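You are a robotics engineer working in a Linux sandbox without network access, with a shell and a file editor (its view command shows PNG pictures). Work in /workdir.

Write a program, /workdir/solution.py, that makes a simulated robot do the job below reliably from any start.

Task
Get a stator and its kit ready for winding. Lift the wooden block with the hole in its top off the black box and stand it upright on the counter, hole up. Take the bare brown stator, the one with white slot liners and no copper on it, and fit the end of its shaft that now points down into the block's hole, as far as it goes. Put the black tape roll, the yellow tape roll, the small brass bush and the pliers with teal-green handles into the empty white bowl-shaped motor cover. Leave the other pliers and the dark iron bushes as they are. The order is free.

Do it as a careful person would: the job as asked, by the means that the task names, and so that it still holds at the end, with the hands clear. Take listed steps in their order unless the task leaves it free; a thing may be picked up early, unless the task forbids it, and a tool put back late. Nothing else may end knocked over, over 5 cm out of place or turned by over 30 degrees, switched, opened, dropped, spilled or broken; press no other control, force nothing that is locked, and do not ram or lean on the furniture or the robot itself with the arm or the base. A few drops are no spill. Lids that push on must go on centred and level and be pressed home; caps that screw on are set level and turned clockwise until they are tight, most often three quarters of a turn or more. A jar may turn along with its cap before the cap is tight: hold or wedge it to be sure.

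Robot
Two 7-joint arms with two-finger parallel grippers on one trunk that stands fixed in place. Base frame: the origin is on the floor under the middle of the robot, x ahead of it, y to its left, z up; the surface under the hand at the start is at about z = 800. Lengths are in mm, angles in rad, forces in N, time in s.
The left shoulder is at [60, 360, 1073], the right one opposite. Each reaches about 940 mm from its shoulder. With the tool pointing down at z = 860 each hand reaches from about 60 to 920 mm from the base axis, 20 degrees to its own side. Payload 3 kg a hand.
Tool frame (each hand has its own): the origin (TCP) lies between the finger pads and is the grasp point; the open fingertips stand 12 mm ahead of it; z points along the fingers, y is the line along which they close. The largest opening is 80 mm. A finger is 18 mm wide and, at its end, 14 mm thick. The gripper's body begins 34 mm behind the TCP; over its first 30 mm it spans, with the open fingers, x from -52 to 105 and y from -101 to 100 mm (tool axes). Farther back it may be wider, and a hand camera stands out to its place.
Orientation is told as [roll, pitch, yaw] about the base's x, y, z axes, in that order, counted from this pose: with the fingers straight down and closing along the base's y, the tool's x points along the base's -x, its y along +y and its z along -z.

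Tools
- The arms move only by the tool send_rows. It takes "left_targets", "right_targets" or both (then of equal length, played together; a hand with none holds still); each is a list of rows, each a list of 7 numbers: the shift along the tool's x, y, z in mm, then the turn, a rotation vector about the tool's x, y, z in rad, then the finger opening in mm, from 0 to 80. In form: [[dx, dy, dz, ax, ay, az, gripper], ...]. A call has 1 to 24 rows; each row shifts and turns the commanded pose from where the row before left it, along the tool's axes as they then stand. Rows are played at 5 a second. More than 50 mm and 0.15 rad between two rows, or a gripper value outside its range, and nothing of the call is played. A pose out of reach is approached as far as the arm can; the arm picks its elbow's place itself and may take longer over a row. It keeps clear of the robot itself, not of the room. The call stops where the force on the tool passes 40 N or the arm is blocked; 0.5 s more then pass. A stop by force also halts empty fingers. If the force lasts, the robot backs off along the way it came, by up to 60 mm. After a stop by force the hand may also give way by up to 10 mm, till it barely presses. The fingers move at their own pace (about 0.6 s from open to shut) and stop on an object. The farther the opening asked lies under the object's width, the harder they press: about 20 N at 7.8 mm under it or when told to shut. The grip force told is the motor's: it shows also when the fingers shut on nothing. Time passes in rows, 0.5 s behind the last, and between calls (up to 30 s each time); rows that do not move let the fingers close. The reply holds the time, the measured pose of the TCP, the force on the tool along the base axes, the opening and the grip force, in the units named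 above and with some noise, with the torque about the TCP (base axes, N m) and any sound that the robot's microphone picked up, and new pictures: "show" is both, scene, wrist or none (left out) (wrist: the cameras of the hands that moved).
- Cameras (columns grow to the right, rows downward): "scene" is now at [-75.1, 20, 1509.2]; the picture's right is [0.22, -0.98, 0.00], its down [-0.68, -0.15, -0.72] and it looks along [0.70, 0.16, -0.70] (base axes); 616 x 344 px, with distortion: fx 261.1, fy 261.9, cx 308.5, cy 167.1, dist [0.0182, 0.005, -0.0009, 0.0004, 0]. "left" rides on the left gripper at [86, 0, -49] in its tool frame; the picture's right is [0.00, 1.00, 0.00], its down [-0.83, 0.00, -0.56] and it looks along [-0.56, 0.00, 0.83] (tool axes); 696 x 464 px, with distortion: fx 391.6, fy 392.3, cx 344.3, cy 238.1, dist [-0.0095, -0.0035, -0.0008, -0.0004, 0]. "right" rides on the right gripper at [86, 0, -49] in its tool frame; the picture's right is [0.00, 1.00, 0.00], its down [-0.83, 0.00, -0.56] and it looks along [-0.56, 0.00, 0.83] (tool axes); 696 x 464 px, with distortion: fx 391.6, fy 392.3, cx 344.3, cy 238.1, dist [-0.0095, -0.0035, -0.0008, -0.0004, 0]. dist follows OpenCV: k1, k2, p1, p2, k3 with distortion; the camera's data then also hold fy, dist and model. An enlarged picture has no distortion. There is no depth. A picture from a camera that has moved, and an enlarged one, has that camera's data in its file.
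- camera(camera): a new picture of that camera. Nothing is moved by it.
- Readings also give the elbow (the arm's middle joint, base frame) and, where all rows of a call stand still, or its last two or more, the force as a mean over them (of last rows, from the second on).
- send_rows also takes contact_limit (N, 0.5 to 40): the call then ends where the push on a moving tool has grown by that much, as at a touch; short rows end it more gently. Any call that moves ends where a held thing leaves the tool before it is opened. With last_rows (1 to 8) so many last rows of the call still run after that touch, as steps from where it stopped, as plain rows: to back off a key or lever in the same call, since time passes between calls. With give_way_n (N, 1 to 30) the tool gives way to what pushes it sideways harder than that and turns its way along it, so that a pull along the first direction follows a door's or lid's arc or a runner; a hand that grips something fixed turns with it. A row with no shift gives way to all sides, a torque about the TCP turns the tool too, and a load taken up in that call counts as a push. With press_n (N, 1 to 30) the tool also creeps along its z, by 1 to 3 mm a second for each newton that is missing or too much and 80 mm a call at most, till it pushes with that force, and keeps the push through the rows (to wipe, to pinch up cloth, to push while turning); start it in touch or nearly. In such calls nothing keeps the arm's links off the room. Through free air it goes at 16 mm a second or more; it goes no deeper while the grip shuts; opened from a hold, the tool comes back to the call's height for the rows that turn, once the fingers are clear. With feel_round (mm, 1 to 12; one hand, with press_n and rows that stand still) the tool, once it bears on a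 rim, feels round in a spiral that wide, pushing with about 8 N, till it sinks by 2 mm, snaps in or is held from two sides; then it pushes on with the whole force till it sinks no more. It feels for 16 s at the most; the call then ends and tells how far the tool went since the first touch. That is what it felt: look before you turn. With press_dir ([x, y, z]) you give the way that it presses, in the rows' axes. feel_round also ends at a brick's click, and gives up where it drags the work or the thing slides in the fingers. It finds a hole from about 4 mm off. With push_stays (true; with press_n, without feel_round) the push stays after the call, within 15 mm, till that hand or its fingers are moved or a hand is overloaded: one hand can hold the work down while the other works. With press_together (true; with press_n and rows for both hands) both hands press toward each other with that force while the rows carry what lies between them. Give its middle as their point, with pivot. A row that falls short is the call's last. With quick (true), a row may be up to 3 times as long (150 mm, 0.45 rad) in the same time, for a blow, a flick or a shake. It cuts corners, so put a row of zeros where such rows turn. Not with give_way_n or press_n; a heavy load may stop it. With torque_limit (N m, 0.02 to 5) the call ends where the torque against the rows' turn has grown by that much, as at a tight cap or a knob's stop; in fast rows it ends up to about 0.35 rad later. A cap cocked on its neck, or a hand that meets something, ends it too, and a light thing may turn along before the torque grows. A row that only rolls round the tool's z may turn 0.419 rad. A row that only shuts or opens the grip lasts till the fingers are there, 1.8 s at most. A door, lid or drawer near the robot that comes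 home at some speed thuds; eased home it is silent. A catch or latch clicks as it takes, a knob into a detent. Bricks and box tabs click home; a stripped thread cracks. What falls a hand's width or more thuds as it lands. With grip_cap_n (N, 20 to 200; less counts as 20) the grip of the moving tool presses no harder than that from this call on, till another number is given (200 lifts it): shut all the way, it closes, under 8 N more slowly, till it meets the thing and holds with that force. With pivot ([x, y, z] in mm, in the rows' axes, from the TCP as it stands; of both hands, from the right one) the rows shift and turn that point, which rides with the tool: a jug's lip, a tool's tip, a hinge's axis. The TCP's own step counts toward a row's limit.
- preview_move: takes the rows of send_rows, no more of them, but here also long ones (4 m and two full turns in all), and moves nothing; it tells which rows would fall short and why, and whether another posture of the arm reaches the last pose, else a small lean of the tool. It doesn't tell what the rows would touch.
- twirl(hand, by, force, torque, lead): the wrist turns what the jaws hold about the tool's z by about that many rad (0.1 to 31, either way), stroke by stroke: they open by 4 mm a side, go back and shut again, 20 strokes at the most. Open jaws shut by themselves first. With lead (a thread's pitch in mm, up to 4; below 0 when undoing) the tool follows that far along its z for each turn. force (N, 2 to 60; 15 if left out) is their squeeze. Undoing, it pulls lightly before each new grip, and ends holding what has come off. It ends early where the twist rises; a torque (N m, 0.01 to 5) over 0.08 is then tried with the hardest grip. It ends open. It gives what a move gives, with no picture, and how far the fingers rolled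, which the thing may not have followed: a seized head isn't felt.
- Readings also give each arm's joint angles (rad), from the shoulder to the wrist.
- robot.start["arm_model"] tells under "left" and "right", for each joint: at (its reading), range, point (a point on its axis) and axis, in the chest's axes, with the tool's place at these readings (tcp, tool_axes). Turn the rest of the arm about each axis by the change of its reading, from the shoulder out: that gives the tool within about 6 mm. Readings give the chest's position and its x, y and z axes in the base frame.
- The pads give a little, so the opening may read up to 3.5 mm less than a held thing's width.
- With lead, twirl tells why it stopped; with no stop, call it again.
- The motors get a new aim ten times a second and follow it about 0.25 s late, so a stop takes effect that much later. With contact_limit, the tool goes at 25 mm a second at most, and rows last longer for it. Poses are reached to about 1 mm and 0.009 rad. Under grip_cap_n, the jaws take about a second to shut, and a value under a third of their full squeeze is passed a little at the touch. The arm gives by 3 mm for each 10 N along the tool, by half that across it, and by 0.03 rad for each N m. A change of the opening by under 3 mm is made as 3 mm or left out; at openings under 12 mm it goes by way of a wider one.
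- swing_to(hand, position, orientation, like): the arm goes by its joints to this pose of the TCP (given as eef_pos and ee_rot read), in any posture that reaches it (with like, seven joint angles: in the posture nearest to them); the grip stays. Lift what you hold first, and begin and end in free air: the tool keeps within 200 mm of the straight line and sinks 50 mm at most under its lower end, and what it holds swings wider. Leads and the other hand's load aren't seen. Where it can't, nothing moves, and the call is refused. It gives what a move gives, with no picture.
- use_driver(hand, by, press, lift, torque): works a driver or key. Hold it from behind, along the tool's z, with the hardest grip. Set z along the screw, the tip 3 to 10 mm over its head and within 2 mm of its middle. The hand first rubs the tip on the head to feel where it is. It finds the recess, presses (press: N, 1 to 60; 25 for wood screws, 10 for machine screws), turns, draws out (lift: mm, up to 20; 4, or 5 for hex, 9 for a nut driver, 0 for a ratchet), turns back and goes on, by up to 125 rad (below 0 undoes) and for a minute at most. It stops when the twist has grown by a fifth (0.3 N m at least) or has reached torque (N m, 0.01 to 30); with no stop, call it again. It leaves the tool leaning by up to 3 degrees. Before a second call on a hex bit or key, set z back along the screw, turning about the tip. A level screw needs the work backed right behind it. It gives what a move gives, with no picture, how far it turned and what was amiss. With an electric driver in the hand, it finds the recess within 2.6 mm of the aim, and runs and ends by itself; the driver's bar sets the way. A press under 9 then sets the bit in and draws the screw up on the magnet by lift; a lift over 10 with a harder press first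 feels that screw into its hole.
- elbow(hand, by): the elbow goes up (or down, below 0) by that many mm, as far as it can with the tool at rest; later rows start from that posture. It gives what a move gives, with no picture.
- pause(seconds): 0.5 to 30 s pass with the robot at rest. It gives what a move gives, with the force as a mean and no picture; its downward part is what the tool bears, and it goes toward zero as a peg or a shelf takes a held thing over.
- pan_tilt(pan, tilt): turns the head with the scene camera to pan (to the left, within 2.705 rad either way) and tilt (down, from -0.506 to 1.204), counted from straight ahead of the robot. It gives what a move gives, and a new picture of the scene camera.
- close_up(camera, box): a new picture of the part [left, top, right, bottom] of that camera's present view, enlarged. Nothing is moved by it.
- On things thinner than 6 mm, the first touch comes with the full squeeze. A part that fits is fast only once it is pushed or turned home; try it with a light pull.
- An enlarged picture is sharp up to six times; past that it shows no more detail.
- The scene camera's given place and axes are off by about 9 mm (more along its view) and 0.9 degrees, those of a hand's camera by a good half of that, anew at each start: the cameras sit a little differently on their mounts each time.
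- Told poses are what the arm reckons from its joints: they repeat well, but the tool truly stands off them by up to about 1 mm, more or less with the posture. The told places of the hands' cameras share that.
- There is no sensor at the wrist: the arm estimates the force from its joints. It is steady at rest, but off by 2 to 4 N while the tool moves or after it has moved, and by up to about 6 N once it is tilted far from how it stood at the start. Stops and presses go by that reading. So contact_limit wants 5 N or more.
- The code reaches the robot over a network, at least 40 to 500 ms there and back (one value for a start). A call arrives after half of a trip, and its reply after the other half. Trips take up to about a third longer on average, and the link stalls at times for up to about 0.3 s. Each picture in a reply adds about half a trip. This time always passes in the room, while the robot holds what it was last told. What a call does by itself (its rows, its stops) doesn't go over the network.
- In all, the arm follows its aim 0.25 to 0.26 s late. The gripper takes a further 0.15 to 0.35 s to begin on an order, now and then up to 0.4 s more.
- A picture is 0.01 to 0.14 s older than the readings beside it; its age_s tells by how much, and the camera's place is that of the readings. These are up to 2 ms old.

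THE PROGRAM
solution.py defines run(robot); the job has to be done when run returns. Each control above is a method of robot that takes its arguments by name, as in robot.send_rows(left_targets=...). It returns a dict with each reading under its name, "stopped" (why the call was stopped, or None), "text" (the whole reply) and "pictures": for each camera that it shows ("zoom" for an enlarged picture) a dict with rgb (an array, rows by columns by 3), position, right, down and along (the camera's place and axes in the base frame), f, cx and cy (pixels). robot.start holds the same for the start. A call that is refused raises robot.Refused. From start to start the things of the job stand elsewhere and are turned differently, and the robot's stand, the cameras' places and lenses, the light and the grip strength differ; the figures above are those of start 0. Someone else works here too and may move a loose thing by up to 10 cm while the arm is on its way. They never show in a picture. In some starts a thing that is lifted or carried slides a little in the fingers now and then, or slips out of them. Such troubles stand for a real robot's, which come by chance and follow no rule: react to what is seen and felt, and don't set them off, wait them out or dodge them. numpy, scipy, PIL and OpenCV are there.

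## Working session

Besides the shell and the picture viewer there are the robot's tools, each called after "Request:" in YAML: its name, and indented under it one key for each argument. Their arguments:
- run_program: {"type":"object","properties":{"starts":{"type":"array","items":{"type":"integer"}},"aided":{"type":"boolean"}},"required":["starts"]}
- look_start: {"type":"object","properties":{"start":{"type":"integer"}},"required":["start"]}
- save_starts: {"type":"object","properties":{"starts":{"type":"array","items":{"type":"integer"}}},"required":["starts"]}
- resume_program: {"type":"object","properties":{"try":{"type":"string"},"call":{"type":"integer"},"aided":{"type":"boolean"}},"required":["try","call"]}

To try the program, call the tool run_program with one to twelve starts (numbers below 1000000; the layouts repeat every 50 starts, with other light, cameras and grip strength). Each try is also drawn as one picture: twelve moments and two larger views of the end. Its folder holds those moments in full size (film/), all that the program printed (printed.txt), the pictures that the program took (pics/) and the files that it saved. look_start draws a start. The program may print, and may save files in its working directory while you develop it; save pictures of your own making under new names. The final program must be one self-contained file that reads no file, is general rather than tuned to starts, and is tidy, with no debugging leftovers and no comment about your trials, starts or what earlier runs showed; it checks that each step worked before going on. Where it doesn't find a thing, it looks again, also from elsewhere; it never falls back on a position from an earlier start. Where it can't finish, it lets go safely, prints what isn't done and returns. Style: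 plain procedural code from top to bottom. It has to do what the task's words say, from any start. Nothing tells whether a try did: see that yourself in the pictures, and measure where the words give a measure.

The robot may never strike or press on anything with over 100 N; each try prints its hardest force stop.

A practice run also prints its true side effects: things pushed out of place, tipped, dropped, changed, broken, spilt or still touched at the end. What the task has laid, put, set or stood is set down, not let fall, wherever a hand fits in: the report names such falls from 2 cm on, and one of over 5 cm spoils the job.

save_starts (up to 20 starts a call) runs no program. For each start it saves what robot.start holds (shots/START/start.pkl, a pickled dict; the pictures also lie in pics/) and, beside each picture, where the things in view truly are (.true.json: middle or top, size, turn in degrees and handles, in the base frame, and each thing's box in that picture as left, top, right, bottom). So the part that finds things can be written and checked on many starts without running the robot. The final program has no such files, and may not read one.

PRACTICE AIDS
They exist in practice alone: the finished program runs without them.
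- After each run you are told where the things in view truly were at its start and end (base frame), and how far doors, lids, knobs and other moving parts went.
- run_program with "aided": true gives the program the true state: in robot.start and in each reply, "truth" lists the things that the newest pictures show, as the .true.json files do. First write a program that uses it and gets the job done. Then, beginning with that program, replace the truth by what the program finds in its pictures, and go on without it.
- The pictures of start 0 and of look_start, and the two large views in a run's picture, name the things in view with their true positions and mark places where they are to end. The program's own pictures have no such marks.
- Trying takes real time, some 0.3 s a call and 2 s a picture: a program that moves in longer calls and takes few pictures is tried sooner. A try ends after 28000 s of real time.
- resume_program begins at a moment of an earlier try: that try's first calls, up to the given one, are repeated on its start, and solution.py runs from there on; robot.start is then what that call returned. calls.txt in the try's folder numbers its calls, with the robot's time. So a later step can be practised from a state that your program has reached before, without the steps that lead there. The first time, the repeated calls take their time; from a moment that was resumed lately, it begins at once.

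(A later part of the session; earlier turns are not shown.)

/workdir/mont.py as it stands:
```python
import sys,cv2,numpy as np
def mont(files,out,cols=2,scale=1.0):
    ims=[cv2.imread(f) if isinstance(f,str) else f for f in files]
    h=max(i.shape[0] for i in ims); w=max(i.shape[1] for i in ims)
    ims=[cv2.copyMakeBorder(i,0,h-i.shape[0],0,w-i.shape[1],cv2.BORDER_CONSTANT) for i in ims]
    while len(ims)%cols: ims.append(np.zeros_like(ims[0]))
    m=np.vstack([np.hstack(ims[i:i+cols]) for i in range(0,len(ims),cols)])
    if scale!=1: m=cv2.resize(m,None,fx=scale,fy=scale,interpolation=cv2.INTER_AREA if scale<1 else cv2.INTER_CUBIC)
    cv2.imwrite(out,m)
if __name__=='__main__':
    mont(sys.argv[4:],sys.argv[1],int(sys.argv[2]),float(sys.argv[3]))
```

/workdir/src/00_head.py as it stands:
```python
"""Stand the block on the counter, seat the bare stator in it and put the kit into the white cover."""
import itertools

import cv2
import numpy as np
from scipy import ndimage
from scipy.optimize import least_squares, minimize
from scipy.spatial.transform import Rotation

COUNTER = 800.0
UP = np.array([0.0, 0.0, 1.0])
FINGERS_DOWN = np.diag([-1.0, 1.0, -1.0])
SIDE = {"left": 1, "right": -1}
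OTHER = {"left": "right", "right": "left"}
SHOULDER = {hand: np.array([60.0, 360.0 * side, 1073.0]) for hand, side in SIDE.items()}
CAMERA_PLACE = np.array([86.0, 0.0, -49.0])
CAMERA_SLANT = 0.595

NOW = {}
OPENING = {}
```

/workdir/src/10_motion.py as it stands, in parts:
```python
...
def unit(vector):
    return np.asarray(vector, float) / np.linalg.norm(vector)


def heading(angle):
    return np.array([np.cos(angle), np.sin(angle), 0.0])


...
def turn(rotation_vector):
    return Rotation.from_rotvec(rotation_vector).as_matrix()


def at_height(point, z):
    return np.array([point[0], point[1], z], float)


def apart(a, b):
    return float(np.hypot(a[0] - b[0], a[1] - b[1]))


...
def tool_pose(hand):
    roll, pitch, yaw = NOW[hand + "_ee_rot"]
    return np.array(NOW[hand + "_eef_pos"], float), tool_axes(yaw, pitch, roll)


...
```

View /workdir/v/a.png

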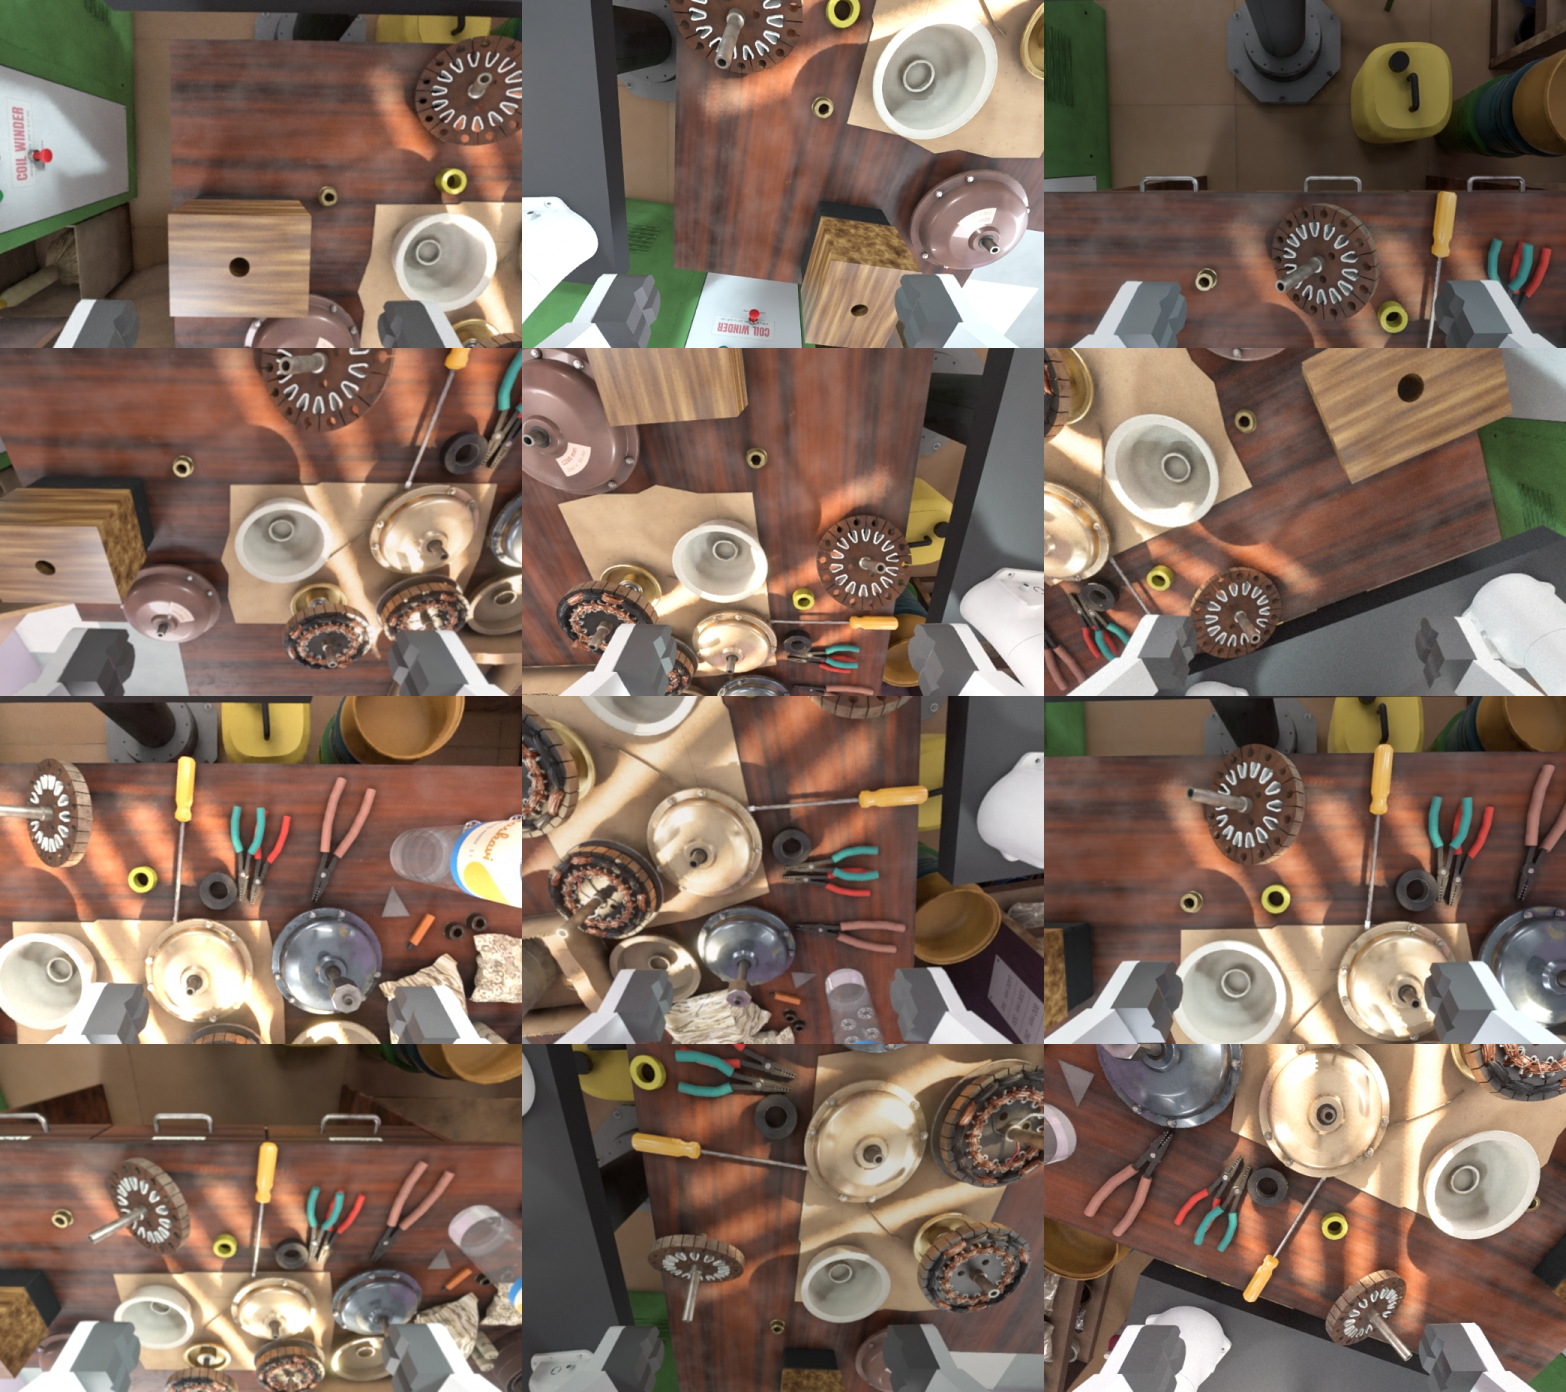

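```bash
cd /workdir; cat > src/20_camera.py <<'E'
# ---------------------------------------------------------------- pictures

def make_view(hand, picture, opening):
    """A hand camera's picture with its geometry, its colour layers and the part the fingers leave free."""
    rgb = np.asarray(picture["rgb"])
    view = {
        "hand": hand,
        "eye": np.array(picture["position"], float),
        "axes": np.array([picture["right"], picture["down"], picture["along"]], float).T,
        "lens": np.array([[picture["f"], 0, picture["cx"]],
                          [0, picture.get("fy", picture["f"]), picture["cy"]], [0, 0, 1]], float),
        "dist": np.array(picture.get("dist", np.zeros(5)), float),
        "rgb": rgb,
    }
    view["free"] = np.ones(rgb.shape[:2], np.float32)
    for side in (-1, 1):
        for reach, outer in ((15, 18), (-22, 34)):
            corners = np.array(list(itertools.product((-13, 13), (-3, outer), (-50, reach))), float)
            corners[:, 1] = side * (corners[:, 1] + opening / 2)
    return view
E
cat > calib_dev.py <<'E'
import pickle,itertools,numpy as np,cv2,time,sys
from scipy.optimize import least_squares
exec(open('src/00_head.py').read()); exec(open('src/10_motion.py').read())
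MOUNT={}
def make_view(hand,picture):
    rgb=np.asarray(picture['rgb'])
    v={"hand": hand,"eye": np.array(picture["position"], float),
        "axes": np.array([picture["right"], picture["down"], picture["along"]], float).T,
        "lens": np.array([[picture["f"], 0, picture["cx"]],[0, picture.get("fy", picture["f"]), picture["cy"]], [0, 0, 1]], float),
        "dist": np.array(picture.get("dist", np.zeros(5)), float),"rgb": rgb}
    f=np.ones(rgb.shape[:2],np.float32); f[335:,:230]=0; f[335:,460:]=0; v['free']=f
    return v
def camera_pose(v):
    m=MOUNT[v['hand']]; return v['eye']+v['axes']@m[:3], v['axes']@turn(m[3:])
def project(v,P):
    e,A=camera_pose(v); q=(P-e)@A; z=np.maximum(q[...,2],1); x=np.clip(q[...,0]/z,-1.5,1.5); y=np.clip(q[...,1]/z,-1.5,1.5)
    k1,k2,p1,p2,_=v['dist']; r=x*x+y*y; s=1+k1*r+k2*r*r
    K=v['lens']
    return np.stack([K[0,0]*(x*s+2*p1*x*y+p2*(r+2*x*x))+K[0,2],K[1,1]*(y*s+2*p2*x*y+p1*(r+2*y*y))+K[1,2]],-1).astype(np.float32)
def calibrate(V,log=False):
    for h in SIDE: MOUNT[h]=np.zeros(6)
    X,Y=np.meshgrid(np.arange(200,1000.),np.arange(-450,700.),indexing='ij'); G=np.stack([X,Y,X*0+820],-1)
    sift=cv2.SIFT_create(1500,contrastThreshold=0.02); F=[]
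    for v in V:
        uv=project(v,G); g=cv2.remap(cv2.cvtColor(v['rgb'],cv2.COLOR_RGB2GRAY),uv,None,cv2.INTER_LINEAR)
        m=cv2.erode((cv2.remap(v['free'],uv,None,cv2.INTER_LINEAR)>.99).astype(np.uint8),np.ones((15,15)))
        k=list({p.pt:cv2.KeyPoint(*p.pt,p.size,0,p.response,p.octave) for p in sift.detect(g,m) if p.size<14}.values())
        k,d=sift.compute(g,k)
        P=np.array([[200+p.pt[1]-.25,-450+p.pt[0]-.25,820] for p in k]); r=(P-v['eye'])@v['axes']
        F.append((P,r/np.linalg.norm(r,axis=1,keepdims=True),d))
    I=[];Rr=[]
    bf=cv2.BFMatcher()
    for i,j in itertools.combinations(range(len(V)),2):
        if np.linalg.norm(V[i]['eye']-V[j]['eye'])<60: continue
        for a,b in bf.knnMatch(F[i][2],F[j][2],2):
            if a.distance<.75*b.distance and np.linalg.norm(F[i][0][a.queryIdx]-F[j][0][a.trainIdx])<150:
                I.append((i,j)); Rr.append((F[i][1][a.queryIdx],F[j][1][a.trainIdx]))
    I=np.array(I);Rr=np.array(Rr)
    sc=np.tile([3,3,3,.006,.006,.006],2)
    def miss(x,pts=False):
        MOUNT['left'],MOUNT['right']=(x*sc).reshape(2,6)
        E,A=map(np.array,zip(*[camera_pose(v) for v in V]))
        d=np.einsum('mkab,mkb->mka',A[I],Rr); n=np.cross(d[:,0],d[:,1]); nn=np.linalg.norm(n,axis=1); b=E[I[:,1]]-E[I[:,0]]
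        if pts: return E[I[:,0]]+d[:,0]*(np.sum(np.cross(b,d[:,1])*n,1)/nn**2)[:,None]
        return np.r_[np.sum(n*b,1)/nn,x*.5]
    x=np.zeros(12)
    for f in (5,1.5,.6): x=least_squares(miss,x,loss='cauchy',f_scale=f).x
    r=miss(x)[:-12]; P=miss(x,True); ok=abs(r)<1.5
    z=P[ok,2]; hist=np.histogram(z,np.arange(794,812))[0]
    if log: print(len(I),ok.sum(),'rms %.2f'%r[ok].std(),(x*sc).reshape(2,6)[:,:3].round(1).tolist(),np.degrees((x*sc).reshape(2,6)[:,3:]).round(2).tolist(),hist)
def load(s,run='008'):
    D=pickle.load(open(f'runs/{run}_start{s}/views.pkl','rb')); return [make_view(d['hand'],d['pic']) for d in D],D
if __name__=='__main__':
  from mont import mont
  ims=[]
  for s in [0,3,5,8,20,21,37,39]:
    V,D=load(s); t=time.time(); calibrate(V,True)
    for i in (0,6):
        p,R=D[i]['pose']
        Yy,Z=np.meshgrid(np.arange(-70,70,.2),np.arange(16,-14,-.2))
        G=p+np.stack([Yy*0+9,Yy,Z],-1)@R.T
        im=cv2.remap(V[i]['rgb'],project(V[i],G),None,cv2.INTER_CUBIC)[...,::-1].copy()
        for y in(-40,40): im[:,int((y+70)*5)]=(0,0,255)
        im[int((16-9)*5)]=(0,0,255)
        ims.append(im[:110])
  print(time.time()-t)
  mont(ims,'v/a.png',2)
E
python3 calib_dev.py
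```

```text
3873 2826 rms 0.69 [[0.9, 1.1, -2.3], [3.1, 0.9, -1.9]] [[-0.13, 0.21, -0.19], [0.29, -0.26, -0.67]] [ 10  20  30  55  87 144 131 113  99  79  59  52  50  64  86  91 117]
3561 2590 rms 0.67 [[0.3, -0.8, -7.0], [-0.6, -6.3, 3.4]] [[-0.3, -0.19, 0.22], [0.01, 0.32, -0.46]] [  2  13  16  34  60 104 121 120 107  60  42  45  38  40  81  70  83]
3613 2429 rms 0.74 [[2.0, 3.7, 5.3], [1.0, 0.9, 3.7]] [[-0.14, -0.69, 0.04], [-0.19, 0.16, 0.07]] [ 22  16  19  50  71 106 105 100  80  69  61  50  63  54  82  74  60]
2398 1642 rms 0.64 [[-1.4, 1.1, 4.4], [-2.3, 0.3, 7.7]] [[-0.19, 0.14, -0.28], [-0.52, -0.15, 0.23]] [ 2  2  7 11 36 42 42 34 28 23 32 26 26 29 25 40 36]
3395 2411 rms 0.65 [[0.4, 1.6, -1.3], [-3.9, 0.6, -0.1]] [[-0.23, -0.24, -0.64], [0.18, -0.05, 0.07]] [  7  12  16  18  32  85 110 100  90  79  47  40  42  40  49  55  45]
3324 2481 rms 0.65 [[3.6, -2.8, -6.1], [-1.0, 2.1, 9.1]] [[0.37, -0.13, 0.4], [0.17, 0.16, -0.46]] [  9  17  27  35  57 118 155 127  97  68  54  47  41  73  81  83  86]
3541 2409 rms 0.65 [[0.5, -0.5, 0.8], [-1.5, 1.6, -5.7]] [[0.14, 0.1, 0.39], [0.0, -0.03, -0.31]] [ 12  14  36  46  82 107  92 105  75  47  37  51  37  66  60  58  59]
3915 2771 rms 0.65 [[-2.8, -2.6, 3.9], [-4.2, 2.1, 6.8]] [[-0.49, -0.33, -0.45], [-0.37, 0.54, 0.34]] [  7   6  18  36  66 108 169 132 110 100  54  37  52  51  63  92 100]
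4.946658134460449
```

View /workdir/v/a.png

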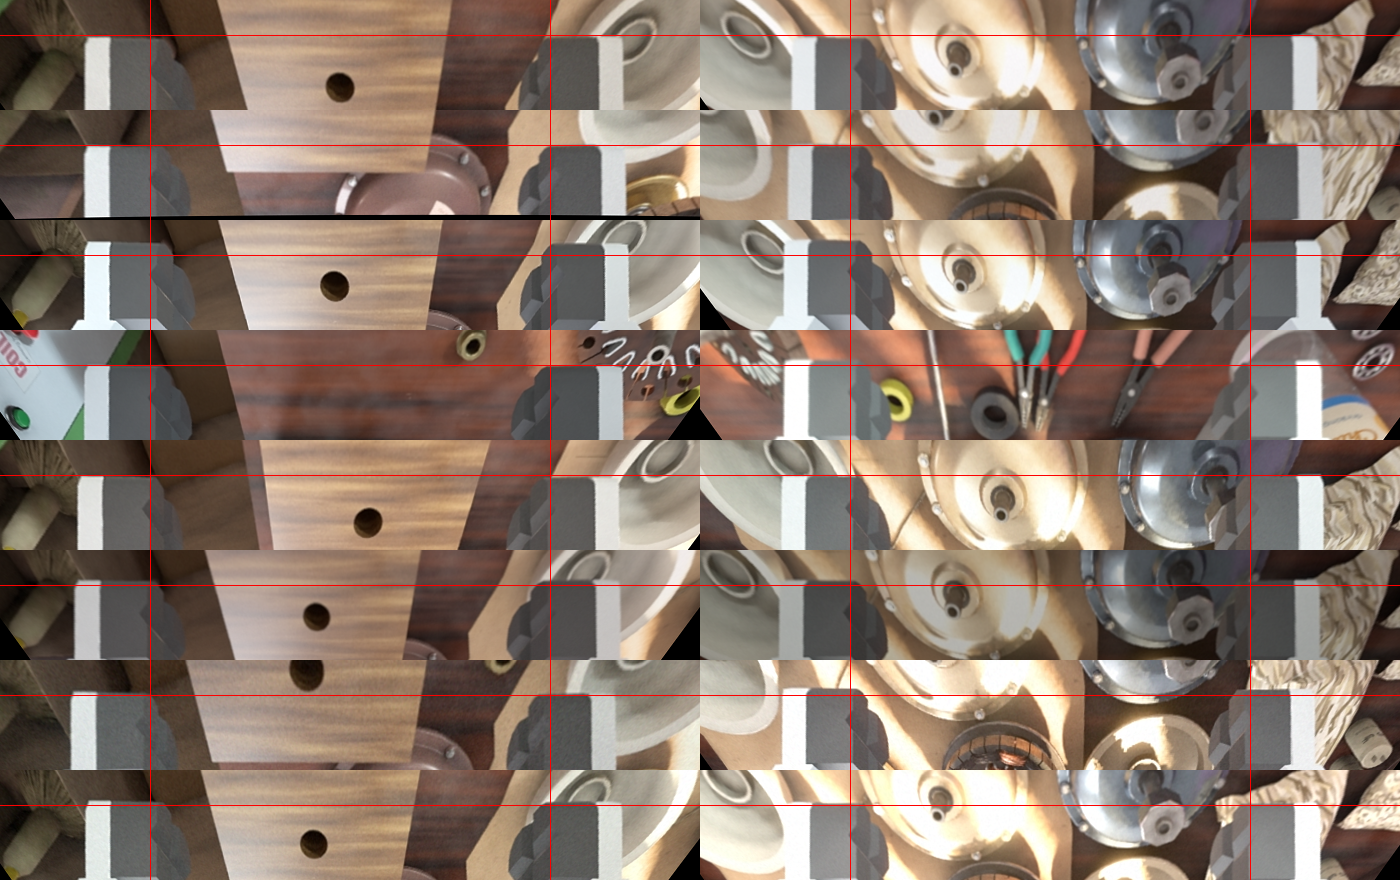

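```bash
cd /workdir; cat > src/20_camera.py <<'E'
# ---------------------------------------------------------------- pictures

def camera_pose(view):
    mount = MOUNT[view["hand"]]
    return view["eye"] + view["axes"] @ mount[:3], view["axes"] @ turn(mount[3:])


def project(view, points):
    eye, axes = camera_pose(view)
    seen = (points - eye) @ axes
    depth = np.maximum(seen[..., 2], 1.0)
    x, y = np.clip(seen[..., 0] / depth, -2, 2), np.clip(seen[..., 1] / depth, -2, 2)
    k1, k2, p1, p2 = view["dist"][:4]
    r = x * x + y * y
    bulge = 1 + k1 * r + k2 * r * r
    bent = np.stack([x * bulge + 2 * p1 * x * y + p2 * (r + 2 * x * x),
                     y * bulge + 2 * p2 * x * y + p1 * (r + 2 * y * y)], -1)
    return (bent * view["focal"] + view["centre"]).astype(np.float32)


def warp(view, layer, grid):
    """A layer of the picture as it falls on a grid of points."""
    return cv2.remap(view[layer], project(view, grid), None, cv2.INTER_LINEAR)


def level_grid(low, high, z, cell):
    x, y = np.meshgrid(np.arange(low[0], high[0], cell), np.arange(low[1], high[1], cell), indexing="ij")
    return np.stack([x, y, np.full(x.shape, z)], -1).astype(float)


def make_view(hand, picture, tool, opening):
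    return {"hand": hand, "tool": tool, "opening": opening, "rgb": np.asarray(picture["rgb"]),
            "eye": np.array(picture["position"], float),
            "axes": np.array([picture["right"], picture["down"], picture["along"]], float).T,
            "focal": np.array([picture["f"], picture.get("fy", picture["f"])]),
            "centre": np.array([picture["cx"], picture["cy"]]),
            "dist": picture.get("dist", np.zeros(5))}


def past_fingers(view):
    """1 where the picture shows the room, 0 where it shows the fingers."""
    position, axes = view["tool"]
    mask = np.ones(view["rgb"].shape[:2], np.float32)
    for side in (-1, 1):
        corners = np.array([[x, side * (view["opening"] / 2 + y), z] for x in (-11, 12)
                            for y, z in ((-2, 11), (16, 11), (16, -7), (30, -25), (-2, -30))])
        for part in (corners[[0, 1, 4, 5, 6, 9, 2, 7]], corners[[2, 3, 4, 7, 8, 9]]):
            outline = cv2.convexHull(project(view, position + part @ axes.T))
            cv2.fillConvexPoly(mask, outline.astype(np.int32), 0)
    return mask


def finger_marks(views):
    """Where the outer front corner of each pad is seen, as directions in the camera's axes."""
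    position, axes = views[0]["tool"]
    eye, camera_axes = camera_pose(views[0])
    y, z = np.meshgrid(np.arange(-8, 8.01, 0.1), np.arange(-8, 8.01, 0.1), indexing="ij")
    marks = []
    for side in (-1, 1):
        grid = position + ((PAD_CORNER + np.stack([0 * y, y, z], -1)) * [1, side, 1]) @ axes.T
        pixels = project(views[0], grid)
        strips = np.array([cv2.remap(v["rgb"].mean(2), pixels, None, cv2.INTER_CUBIC) for v in views])
        across = ndimage.gaussian_filter1d(strips[:, :, :40].mean((0, 2)), 4, order=1)
        i = 40 + np.argmax(across[40:-40])
        along = np.abs(ndimage.gaussian_filter1d(strips[:, i - 40:i + 30], 4, axis=2, order=1))
        j = 40 + np.argmax(np.sqrt(along).mean((0, 1))[40:-40])
        marks.append(unit((grid[i, j] - eye) @ camera_axes))
    return np.array(marks)


def shared_features(views):
    """Pairs of views and, for each pair, the directions in which both see the same spot."""
    grid = level_grid(*WORK_AREA, COUNTER + 20, 1.0)
    sift = cv2.SIFT_create(1500, contrastThreshold=0.02)
    features = []
    for view in views:
        view["room"] = past_fingers(view)
        grey = cv2.cvtColor(warp(view, "rgb", grid), cv2.COLOR_RGB2GRAY)
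        mask = cv2.erode((warp(view, "room", grid) > 0.99).astype(np.uint8), np.ones((15, 15)))
        upright = {k.pt: cv2.KeyPoint(*k.pt, k.size, 0, k.response, k.octave)
                   for k in sift.detect(grey, mask) if k.size < 14}
        keys, looks = sift.compute(grey, list(upright.values()))
        spots = np.array([grid[0, 0] + [k.pt[1] - 0.25, k.pt[0] - 0.25, 0] for k in keys])
        features.append((spots, looks))
    pairs, directions = [], []
    for i, j in itertools.combinations(range(len(views)), 2):
        (spots_i, looks_i), (spots_j, looks_j) = features[i], features[j]
        (eye_i, axes_i), (eye_j, axes_j) = camera_pose(views[i]), camera_pose(views[j])
        if min(len(spots_i), len(spots_j)) < 2 or np.linalg.norm(eye_i - eye_j) < 60:
            continue
        for best, second in cv2.BFMatcher().knnMatch(looks_i, looks_j, 2):
            a, b = spots_i[best.queryIdx], spots_j[best.trainIdx]
            if best.distance < 0.75 * second.distance and apart(a, b) < 150:
                pairs.append((i, j))
                directions.append((unit((a - eye_i) @ axes_i), unit((b - eye_j) @ axes_j)))
    return np.array(pairs, int).reshape(-1, 2), np.array(directions).reshape(-1, 2, 3)


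def calibrate(views):
    """Find how each camera sits on its mount: rays to one spot must meet, and the pads lie where they do."""
    pairs, directions = shared_features(views)
    spread = np.array([3, 3, 3, 0.006, 0.006, 0.006])
    own = {hand: [view for view in views if view["hand"] == hand] for hand in SIDE}
    marks = {}

    def misses(x):
        MOUNT.update(zip(SIDE, x.reshape(2, 6) * spread))
        eyes, axes = map(np.array, zip(*[camera_pose(view) for view in views]))
        rays = np.einsum("mkab,mkb->mka", axes[pairs], directions)
        normal = np.cross(rays[:, 0], rays[:, 1])
        gaps = np.sum(normal * (eyes[pairs[:, 1]] - eyes[pairs[:, 0]]), 1) / np.linalg.norm(normal, axis=1)
        parts = [gaps / np.sqrt(1 + (gaps / tolerance) ** 2), x]
        for hand, seen in marks.items():
            position, tool = own[hand][0]["tool"]
            eye, camera_axes = camera_pose(own[hand][0])
            corners = position + (PAD_CORNER * [[1, -1, 1], [1, 1, 1]]) @ tool.T
            parts.append(12 * np.cross((corners - eye) @ camera_axes, seen).ravel())
        return np.concatenate(parts)

    x = np.zeros(12)
    for tolerance in (8.0, 3.0, 1.5, 1.2):
        x = least_squares(misses, x, max_nfev=20).x
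        misses(x)
        marks = {hand: finger_marks(own[hand]) for hand in SIDE if own[hand] and tolerance < 5}
E
python3 - <<'E'
s=open('/workdir/src/00_head.py').read()
s=s.replace("CAMERA_SLANT = 0.595\n","CAMERA_SLANT = 0.595\nPAD_CORNER = np.array([9.0, 49.5, 9.0])\nWORK_AREA = ((200, -480), (1000, 700))\n").replace("OPENING = {}\n","OPENING = {}\nMOUNT = {}\n")
open('/workdir/src/00_head.py','w').write(s)
E
cat > dev.py <<'E'
import pickle,glob,os,time,sys
for f in sorted(glob.glob('/workdir/src/*.py')): exec(compile(open(f).read(),f,'exec'))
from mont import mont
np.set_printoptions(precision=2,suppress=True,linewidth=200)
STARTS=[0,3,5,8,20,21,37,39]
def load(s,run='008',recal=False):
    D=pickle.load(open(f'runs/{run}_start{s}/views.pkl','rb'))
    V=[make_view(d['hand'],d['pic'],d['pose'],80) for d in D]
    f=f'v/mount_{run}_{s}.pkl'
    if os.path.exists(f) and not recal: MOUNT.update(pickle.load(open(f,'rb')))
    else:
        MOUNT.update(left=np.zeros(6),right=np.zeros(6)); calibrate(V); pickle.dump(dict(MOUNT),open(f,'wb'))
    T={}
    for d in D:
        for t in d['truth']: T[t['name']]=np.array(t.get('centre',t.get('top')))
    return V,T
E
cat > t1.py <<'E'
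exec(open('dev.py').read())
exec(open('src/20_camera.py').read().replace('12 * np.cross','0 * np.cross'))
A=[]
for s in STARTS:
    V,T=load(s,recal=True)
    for h in SIDE:
        o=[v for v in V if v['hand']==h]; m=finger_marks(o); p,R=o[0]['tool']; e,ax=camera_pose(o[0])
        e=(e-p)@R; d=m@ax.T@R; P=e+d*((9-e[0])/d[:,:1]); A.append(P[:,1:].ravel())
A=np.array(A); print(A.mean(0),A.std(0))
E
python3 t1.py
```

```text
[-48.72   9.68  49.15   9.66] [0.92 0.99 0.7  0.85]
```

```bash
cd /workdir; sed -i 's/\[9.0, 49.5, 9.0\]/[9.0, 49.0, 9.6]/' src/00_head.py; cat > t1.py <<'E'
exec(open('dev.py').read())
import collections
St=collections.defaultdict(list)
def ring(c,r,z): return np.array([at_height(c,z)+heading(a)*r for a in np.linspace(0,6.2,32)])[None]
ims=[]
for s in STARTS:
    V,T=load(s,recal=True)
    b=T['wooden stator stand']; o=b-[610,-230,905]
    G={'black':ring(T['insulating tape roll'],22,818),'yellow':ring(T['yellow tape roll'],15.5,818),'bush':ring(T['brass shaft bush'],10,814),'bushfl':ring(T['brass shaft bush'],14,804),'bushhole':ring(T['brass shaft bush'],3,814),'rim':ring(T['spare cover'],67,863),'bowl':ring(T['spare cover'],40,863),'block':ring(b,35,955),'hole':ring(b,6,955),'counter':ring(o+[400,-200,0],50,800),'sun':ring(o+[400,210,0],15,800),'card':ring(o+[760,20,0],15,803),'beige':ring(o+[800,490,0],40,830)}
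    for v in V:
        v['room']=past_fingers(v)
        p,R=v['tool']; G['pad']=(p+np.array([[9,y,z] for y in(-46,-43,43,46) for z in (-3,0,3,6)])@R.T)[None]
        for n,g in G.items():
            if n!='pad' and warp(v,'room',g).min()<1: continue
            c=np.median(warp(v,'rgb',g)[0].astype(float),0)+8
            St[n].append([np.log(c[0]/c[1]),np.log(c[1]/c[2]),c.mean()-8])
    if s in (5,21):
        g=level_grid(*WORK_AREA,800,1.5); O=np.array([np.where(warp(v,'room',g)[...,None]>.99,warp(v,'rgb',g),np.nan) for v in V])
        ims.append(np.nan_to_num(np.nanmedian(O,0)).astype(np.uint8)[::-1,::-1,::-1])
for n,a in St.items():
    a=np.array(a); print('%-9s'%n,len(a),*[np.percentile(a[:,k],[3,15,50,85,97]) for k in range(3)])
mont(ims,'v/a.png',2)
E
python3 t1.py 2>/dev/null
```

```text
bush      78 [0.04 0.09 0.12 0.15 0.18] [0.15 0.24 0.27 0.3  0.32] [ 98.12 113.83 141.5  181.08 206.12]
bushfl    79 [0.05 0.11 0.16 0.19 0.23] [0.16 0.24 0.29 0.33 0.36] [ 69.32  87.83 104.83 134.2  168.96]
bushhole  79 [0.1  0.17 0.28 0.36 0.41] [0.08 0.13 0.35 0.48 0.55] [13.06 16.17 21.17 36.58 52.56]
block     20 [0.14 0.16 0.19 0.22 0.24] [0.11 0.13 0.18 0.22 0.25] [124.42 134.66 147.67 158.95 172.28]
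hole      23 [0.26 0.29 0.32 0.43 0.5 ] [0.25 0.43 0.47 0.58 0.62] [18.98 21.92 36.5  54.48 58.62]
counter   40 [0.26 0.29 0.32 0.34 0.35] [0.07 0.08 0.12 0.14 0.15] [ 60.86  77.17  83.83  95.69 107.37]
pad       96 [-0.06 -0.04 -0.    0.03  0.05] [-0.04 -0.02  0.    0.02  0.03] [ 67.93  87.08 100.5  126.25 141.99]
rim       51 [-0.01  0.    0.01  0.03  0.04] [0.01 0.03 0.04 0.06 0.07] [169.33 207.58 221.33 233.42 252.42]
bowl      68 [-0.01  0.01  0.03  0.06  0.08] [0.06 0.06 0.08 0.1  0.11] [127.85 147.74 159.67 173.8  212.64]
card      47 [0.   0.1  0.15 0.17 0.18] [0.05 0.15 0.2  0.22 0.23] [151.11 160.1  169.33 183.95 222.57]
black     75 [0.03 0.05 0.06 0.08 0.11] [-0.03 -0.01  0.01  0.02  0.05] [52.67 63.   69.17 79.28 93.08]
yellow    76 [0.   0.03 0.05 0.06 0.07] [0.56 0.64 0.69 0.72 0.74] [136.   160.   173.08 192.54 211.42]
sun       76 [0.25 0.31 0.35 0.39 0.4 ] [0.15 0.19 0.25 0.26 0.28] [ 78.    86.92 148.33 164.96 189.79]
beige     8 [0.13 0.13 0.16 0.17 0.17] [0.14 0.16 0.19 0.23 0.23] [ 98.82 100.71 103.67 117.14 135.48]
```

View /workdir/v/a.png

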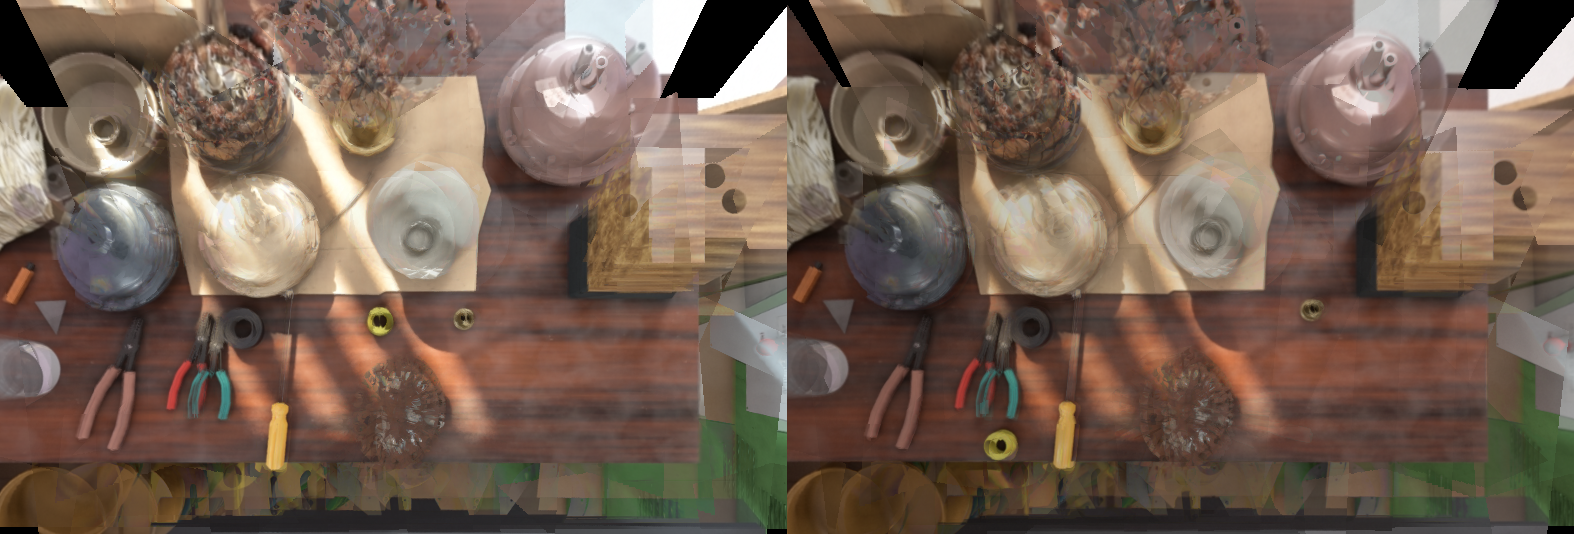

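```bash
cd /workdir; cat > t1.py <<'E'
exec(open('dev.py').read())
V,T=load(0)
def lv(f,h):
    d=pickle.load(open(f,'rb')); NOW.update(d['S']); return make_view(h,d['pic'],tool_pose(h),NOW[h+'_finger_gap'])
def rect(v,c,half,A=np.eye(3),tick=10):
    n=440; a=np.linspace(-half,half,n); X,Y=np.meshgrid(a,a,indexing='ij')
    g=np.array(c)+np.stack([X,Y,0*X],-1)@A.T
    im=cv2.remap(v['rgb'],project(v,g),None,cv2.INTER_CUBIC)[...,::-1].copy()
    for t in np.arange(-(half//tick)*tick,half,tick):
        k=int(round((t+half)/2/half*(n-1))); im[k,::4]=(255,255,0) if t else (0,255,255); im[::4,k]=(255,255,0) if t else (0,255,255)
    return im
d='runs/004_start0/'
pt=lv(d+'pl_top.pkl','left'); ct=lv(d+'co_top.pkl','right'); st=lv(d+'st_top.pkl','right'); s2=lv('runs/006_start0/s2.pkl','right'); ss=lv(d+'st_side2.pkl','right')
ims=[rect(pt,[507,331,818],40),rect(pt,[490,210,818],30),rect(st,[515,21,814],25),rect(pt,[450,370,812],85),rect(s2,[393,62,1054-10],85),rect(ct,[640,70,863],85)]
mont(ims,'v/a.png',3)
def ray(v,uv):
    e,A=camera_pose(v); K=np.array([[v['focal'][0],0,v['centre'][0]],[0,v['focal'][1],v['centre'][1]],[0,0,1]])
    n=cv2.undistortPoints(np.array(uv,float).reshape(-1,1,2),K,v['dist']).ravel(); return e,unit(A@[n[0],n[1],1])
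def tri(*obs):
    A=np.zeros((3,3));b=np.zeros(3)
    for v,uv in obs:
        e,dd=ray(v,uv);M=np.eye(3)-np.outer(dd,dd);A+=M;b+=M@e
    return np.linalg.solve(A,b)
pf=lv(d+'pl_front.pkl','left'); ps=lv(d+'pl_side.pkl','left'); s1=lv(d+'st_side.pkl','right')
print('end lo',tri((pt,(335,90)),(pf,(1029-696,92)),(ps,(463,674-464))))
print('end hi',tri((pt,(401,89)),(pf,(1120-696,117)),(ps,(464,725-464))))
print('front lo',tri((pt,(341,210)),(pf,(1038-696,217)),(ps,(364,697-464))))
print('front hi',tri((pt,(372,212)),(pf,(1074-696,229)),(ps,(368,723-464))))
print('rivet',tri((pt,(351,272)),(pf,(1047-696,268)),(ps,(315,716-464))))
print('nose',tri((pt,(344,348)),(pf,(1041-696,304)),(ps,(256,722-464))))
print('shaft top',tri((st,(959-696,238)),(s1,(315,738-464)),(ss,(1017-696,771-464))))
print('side hole',tri((st,(1072-696,221)),(s1,(367,717-464)),(ss,(1063-696,713-464))))
E
python3 t1.py
```

```text
end lo [374.18 362.17 810.56]
end hi [378.36 398.54 822.55]
front lo [444.03 365.75 809.28]
front hi [445.6  384.12 816.85]
rivet [481.16 371.17 813.49]
nose [526.48 367.88 809.2 ]
shaft top [393.24  53.47 926.86]
side hole [381.41 112.81 867.26]
```

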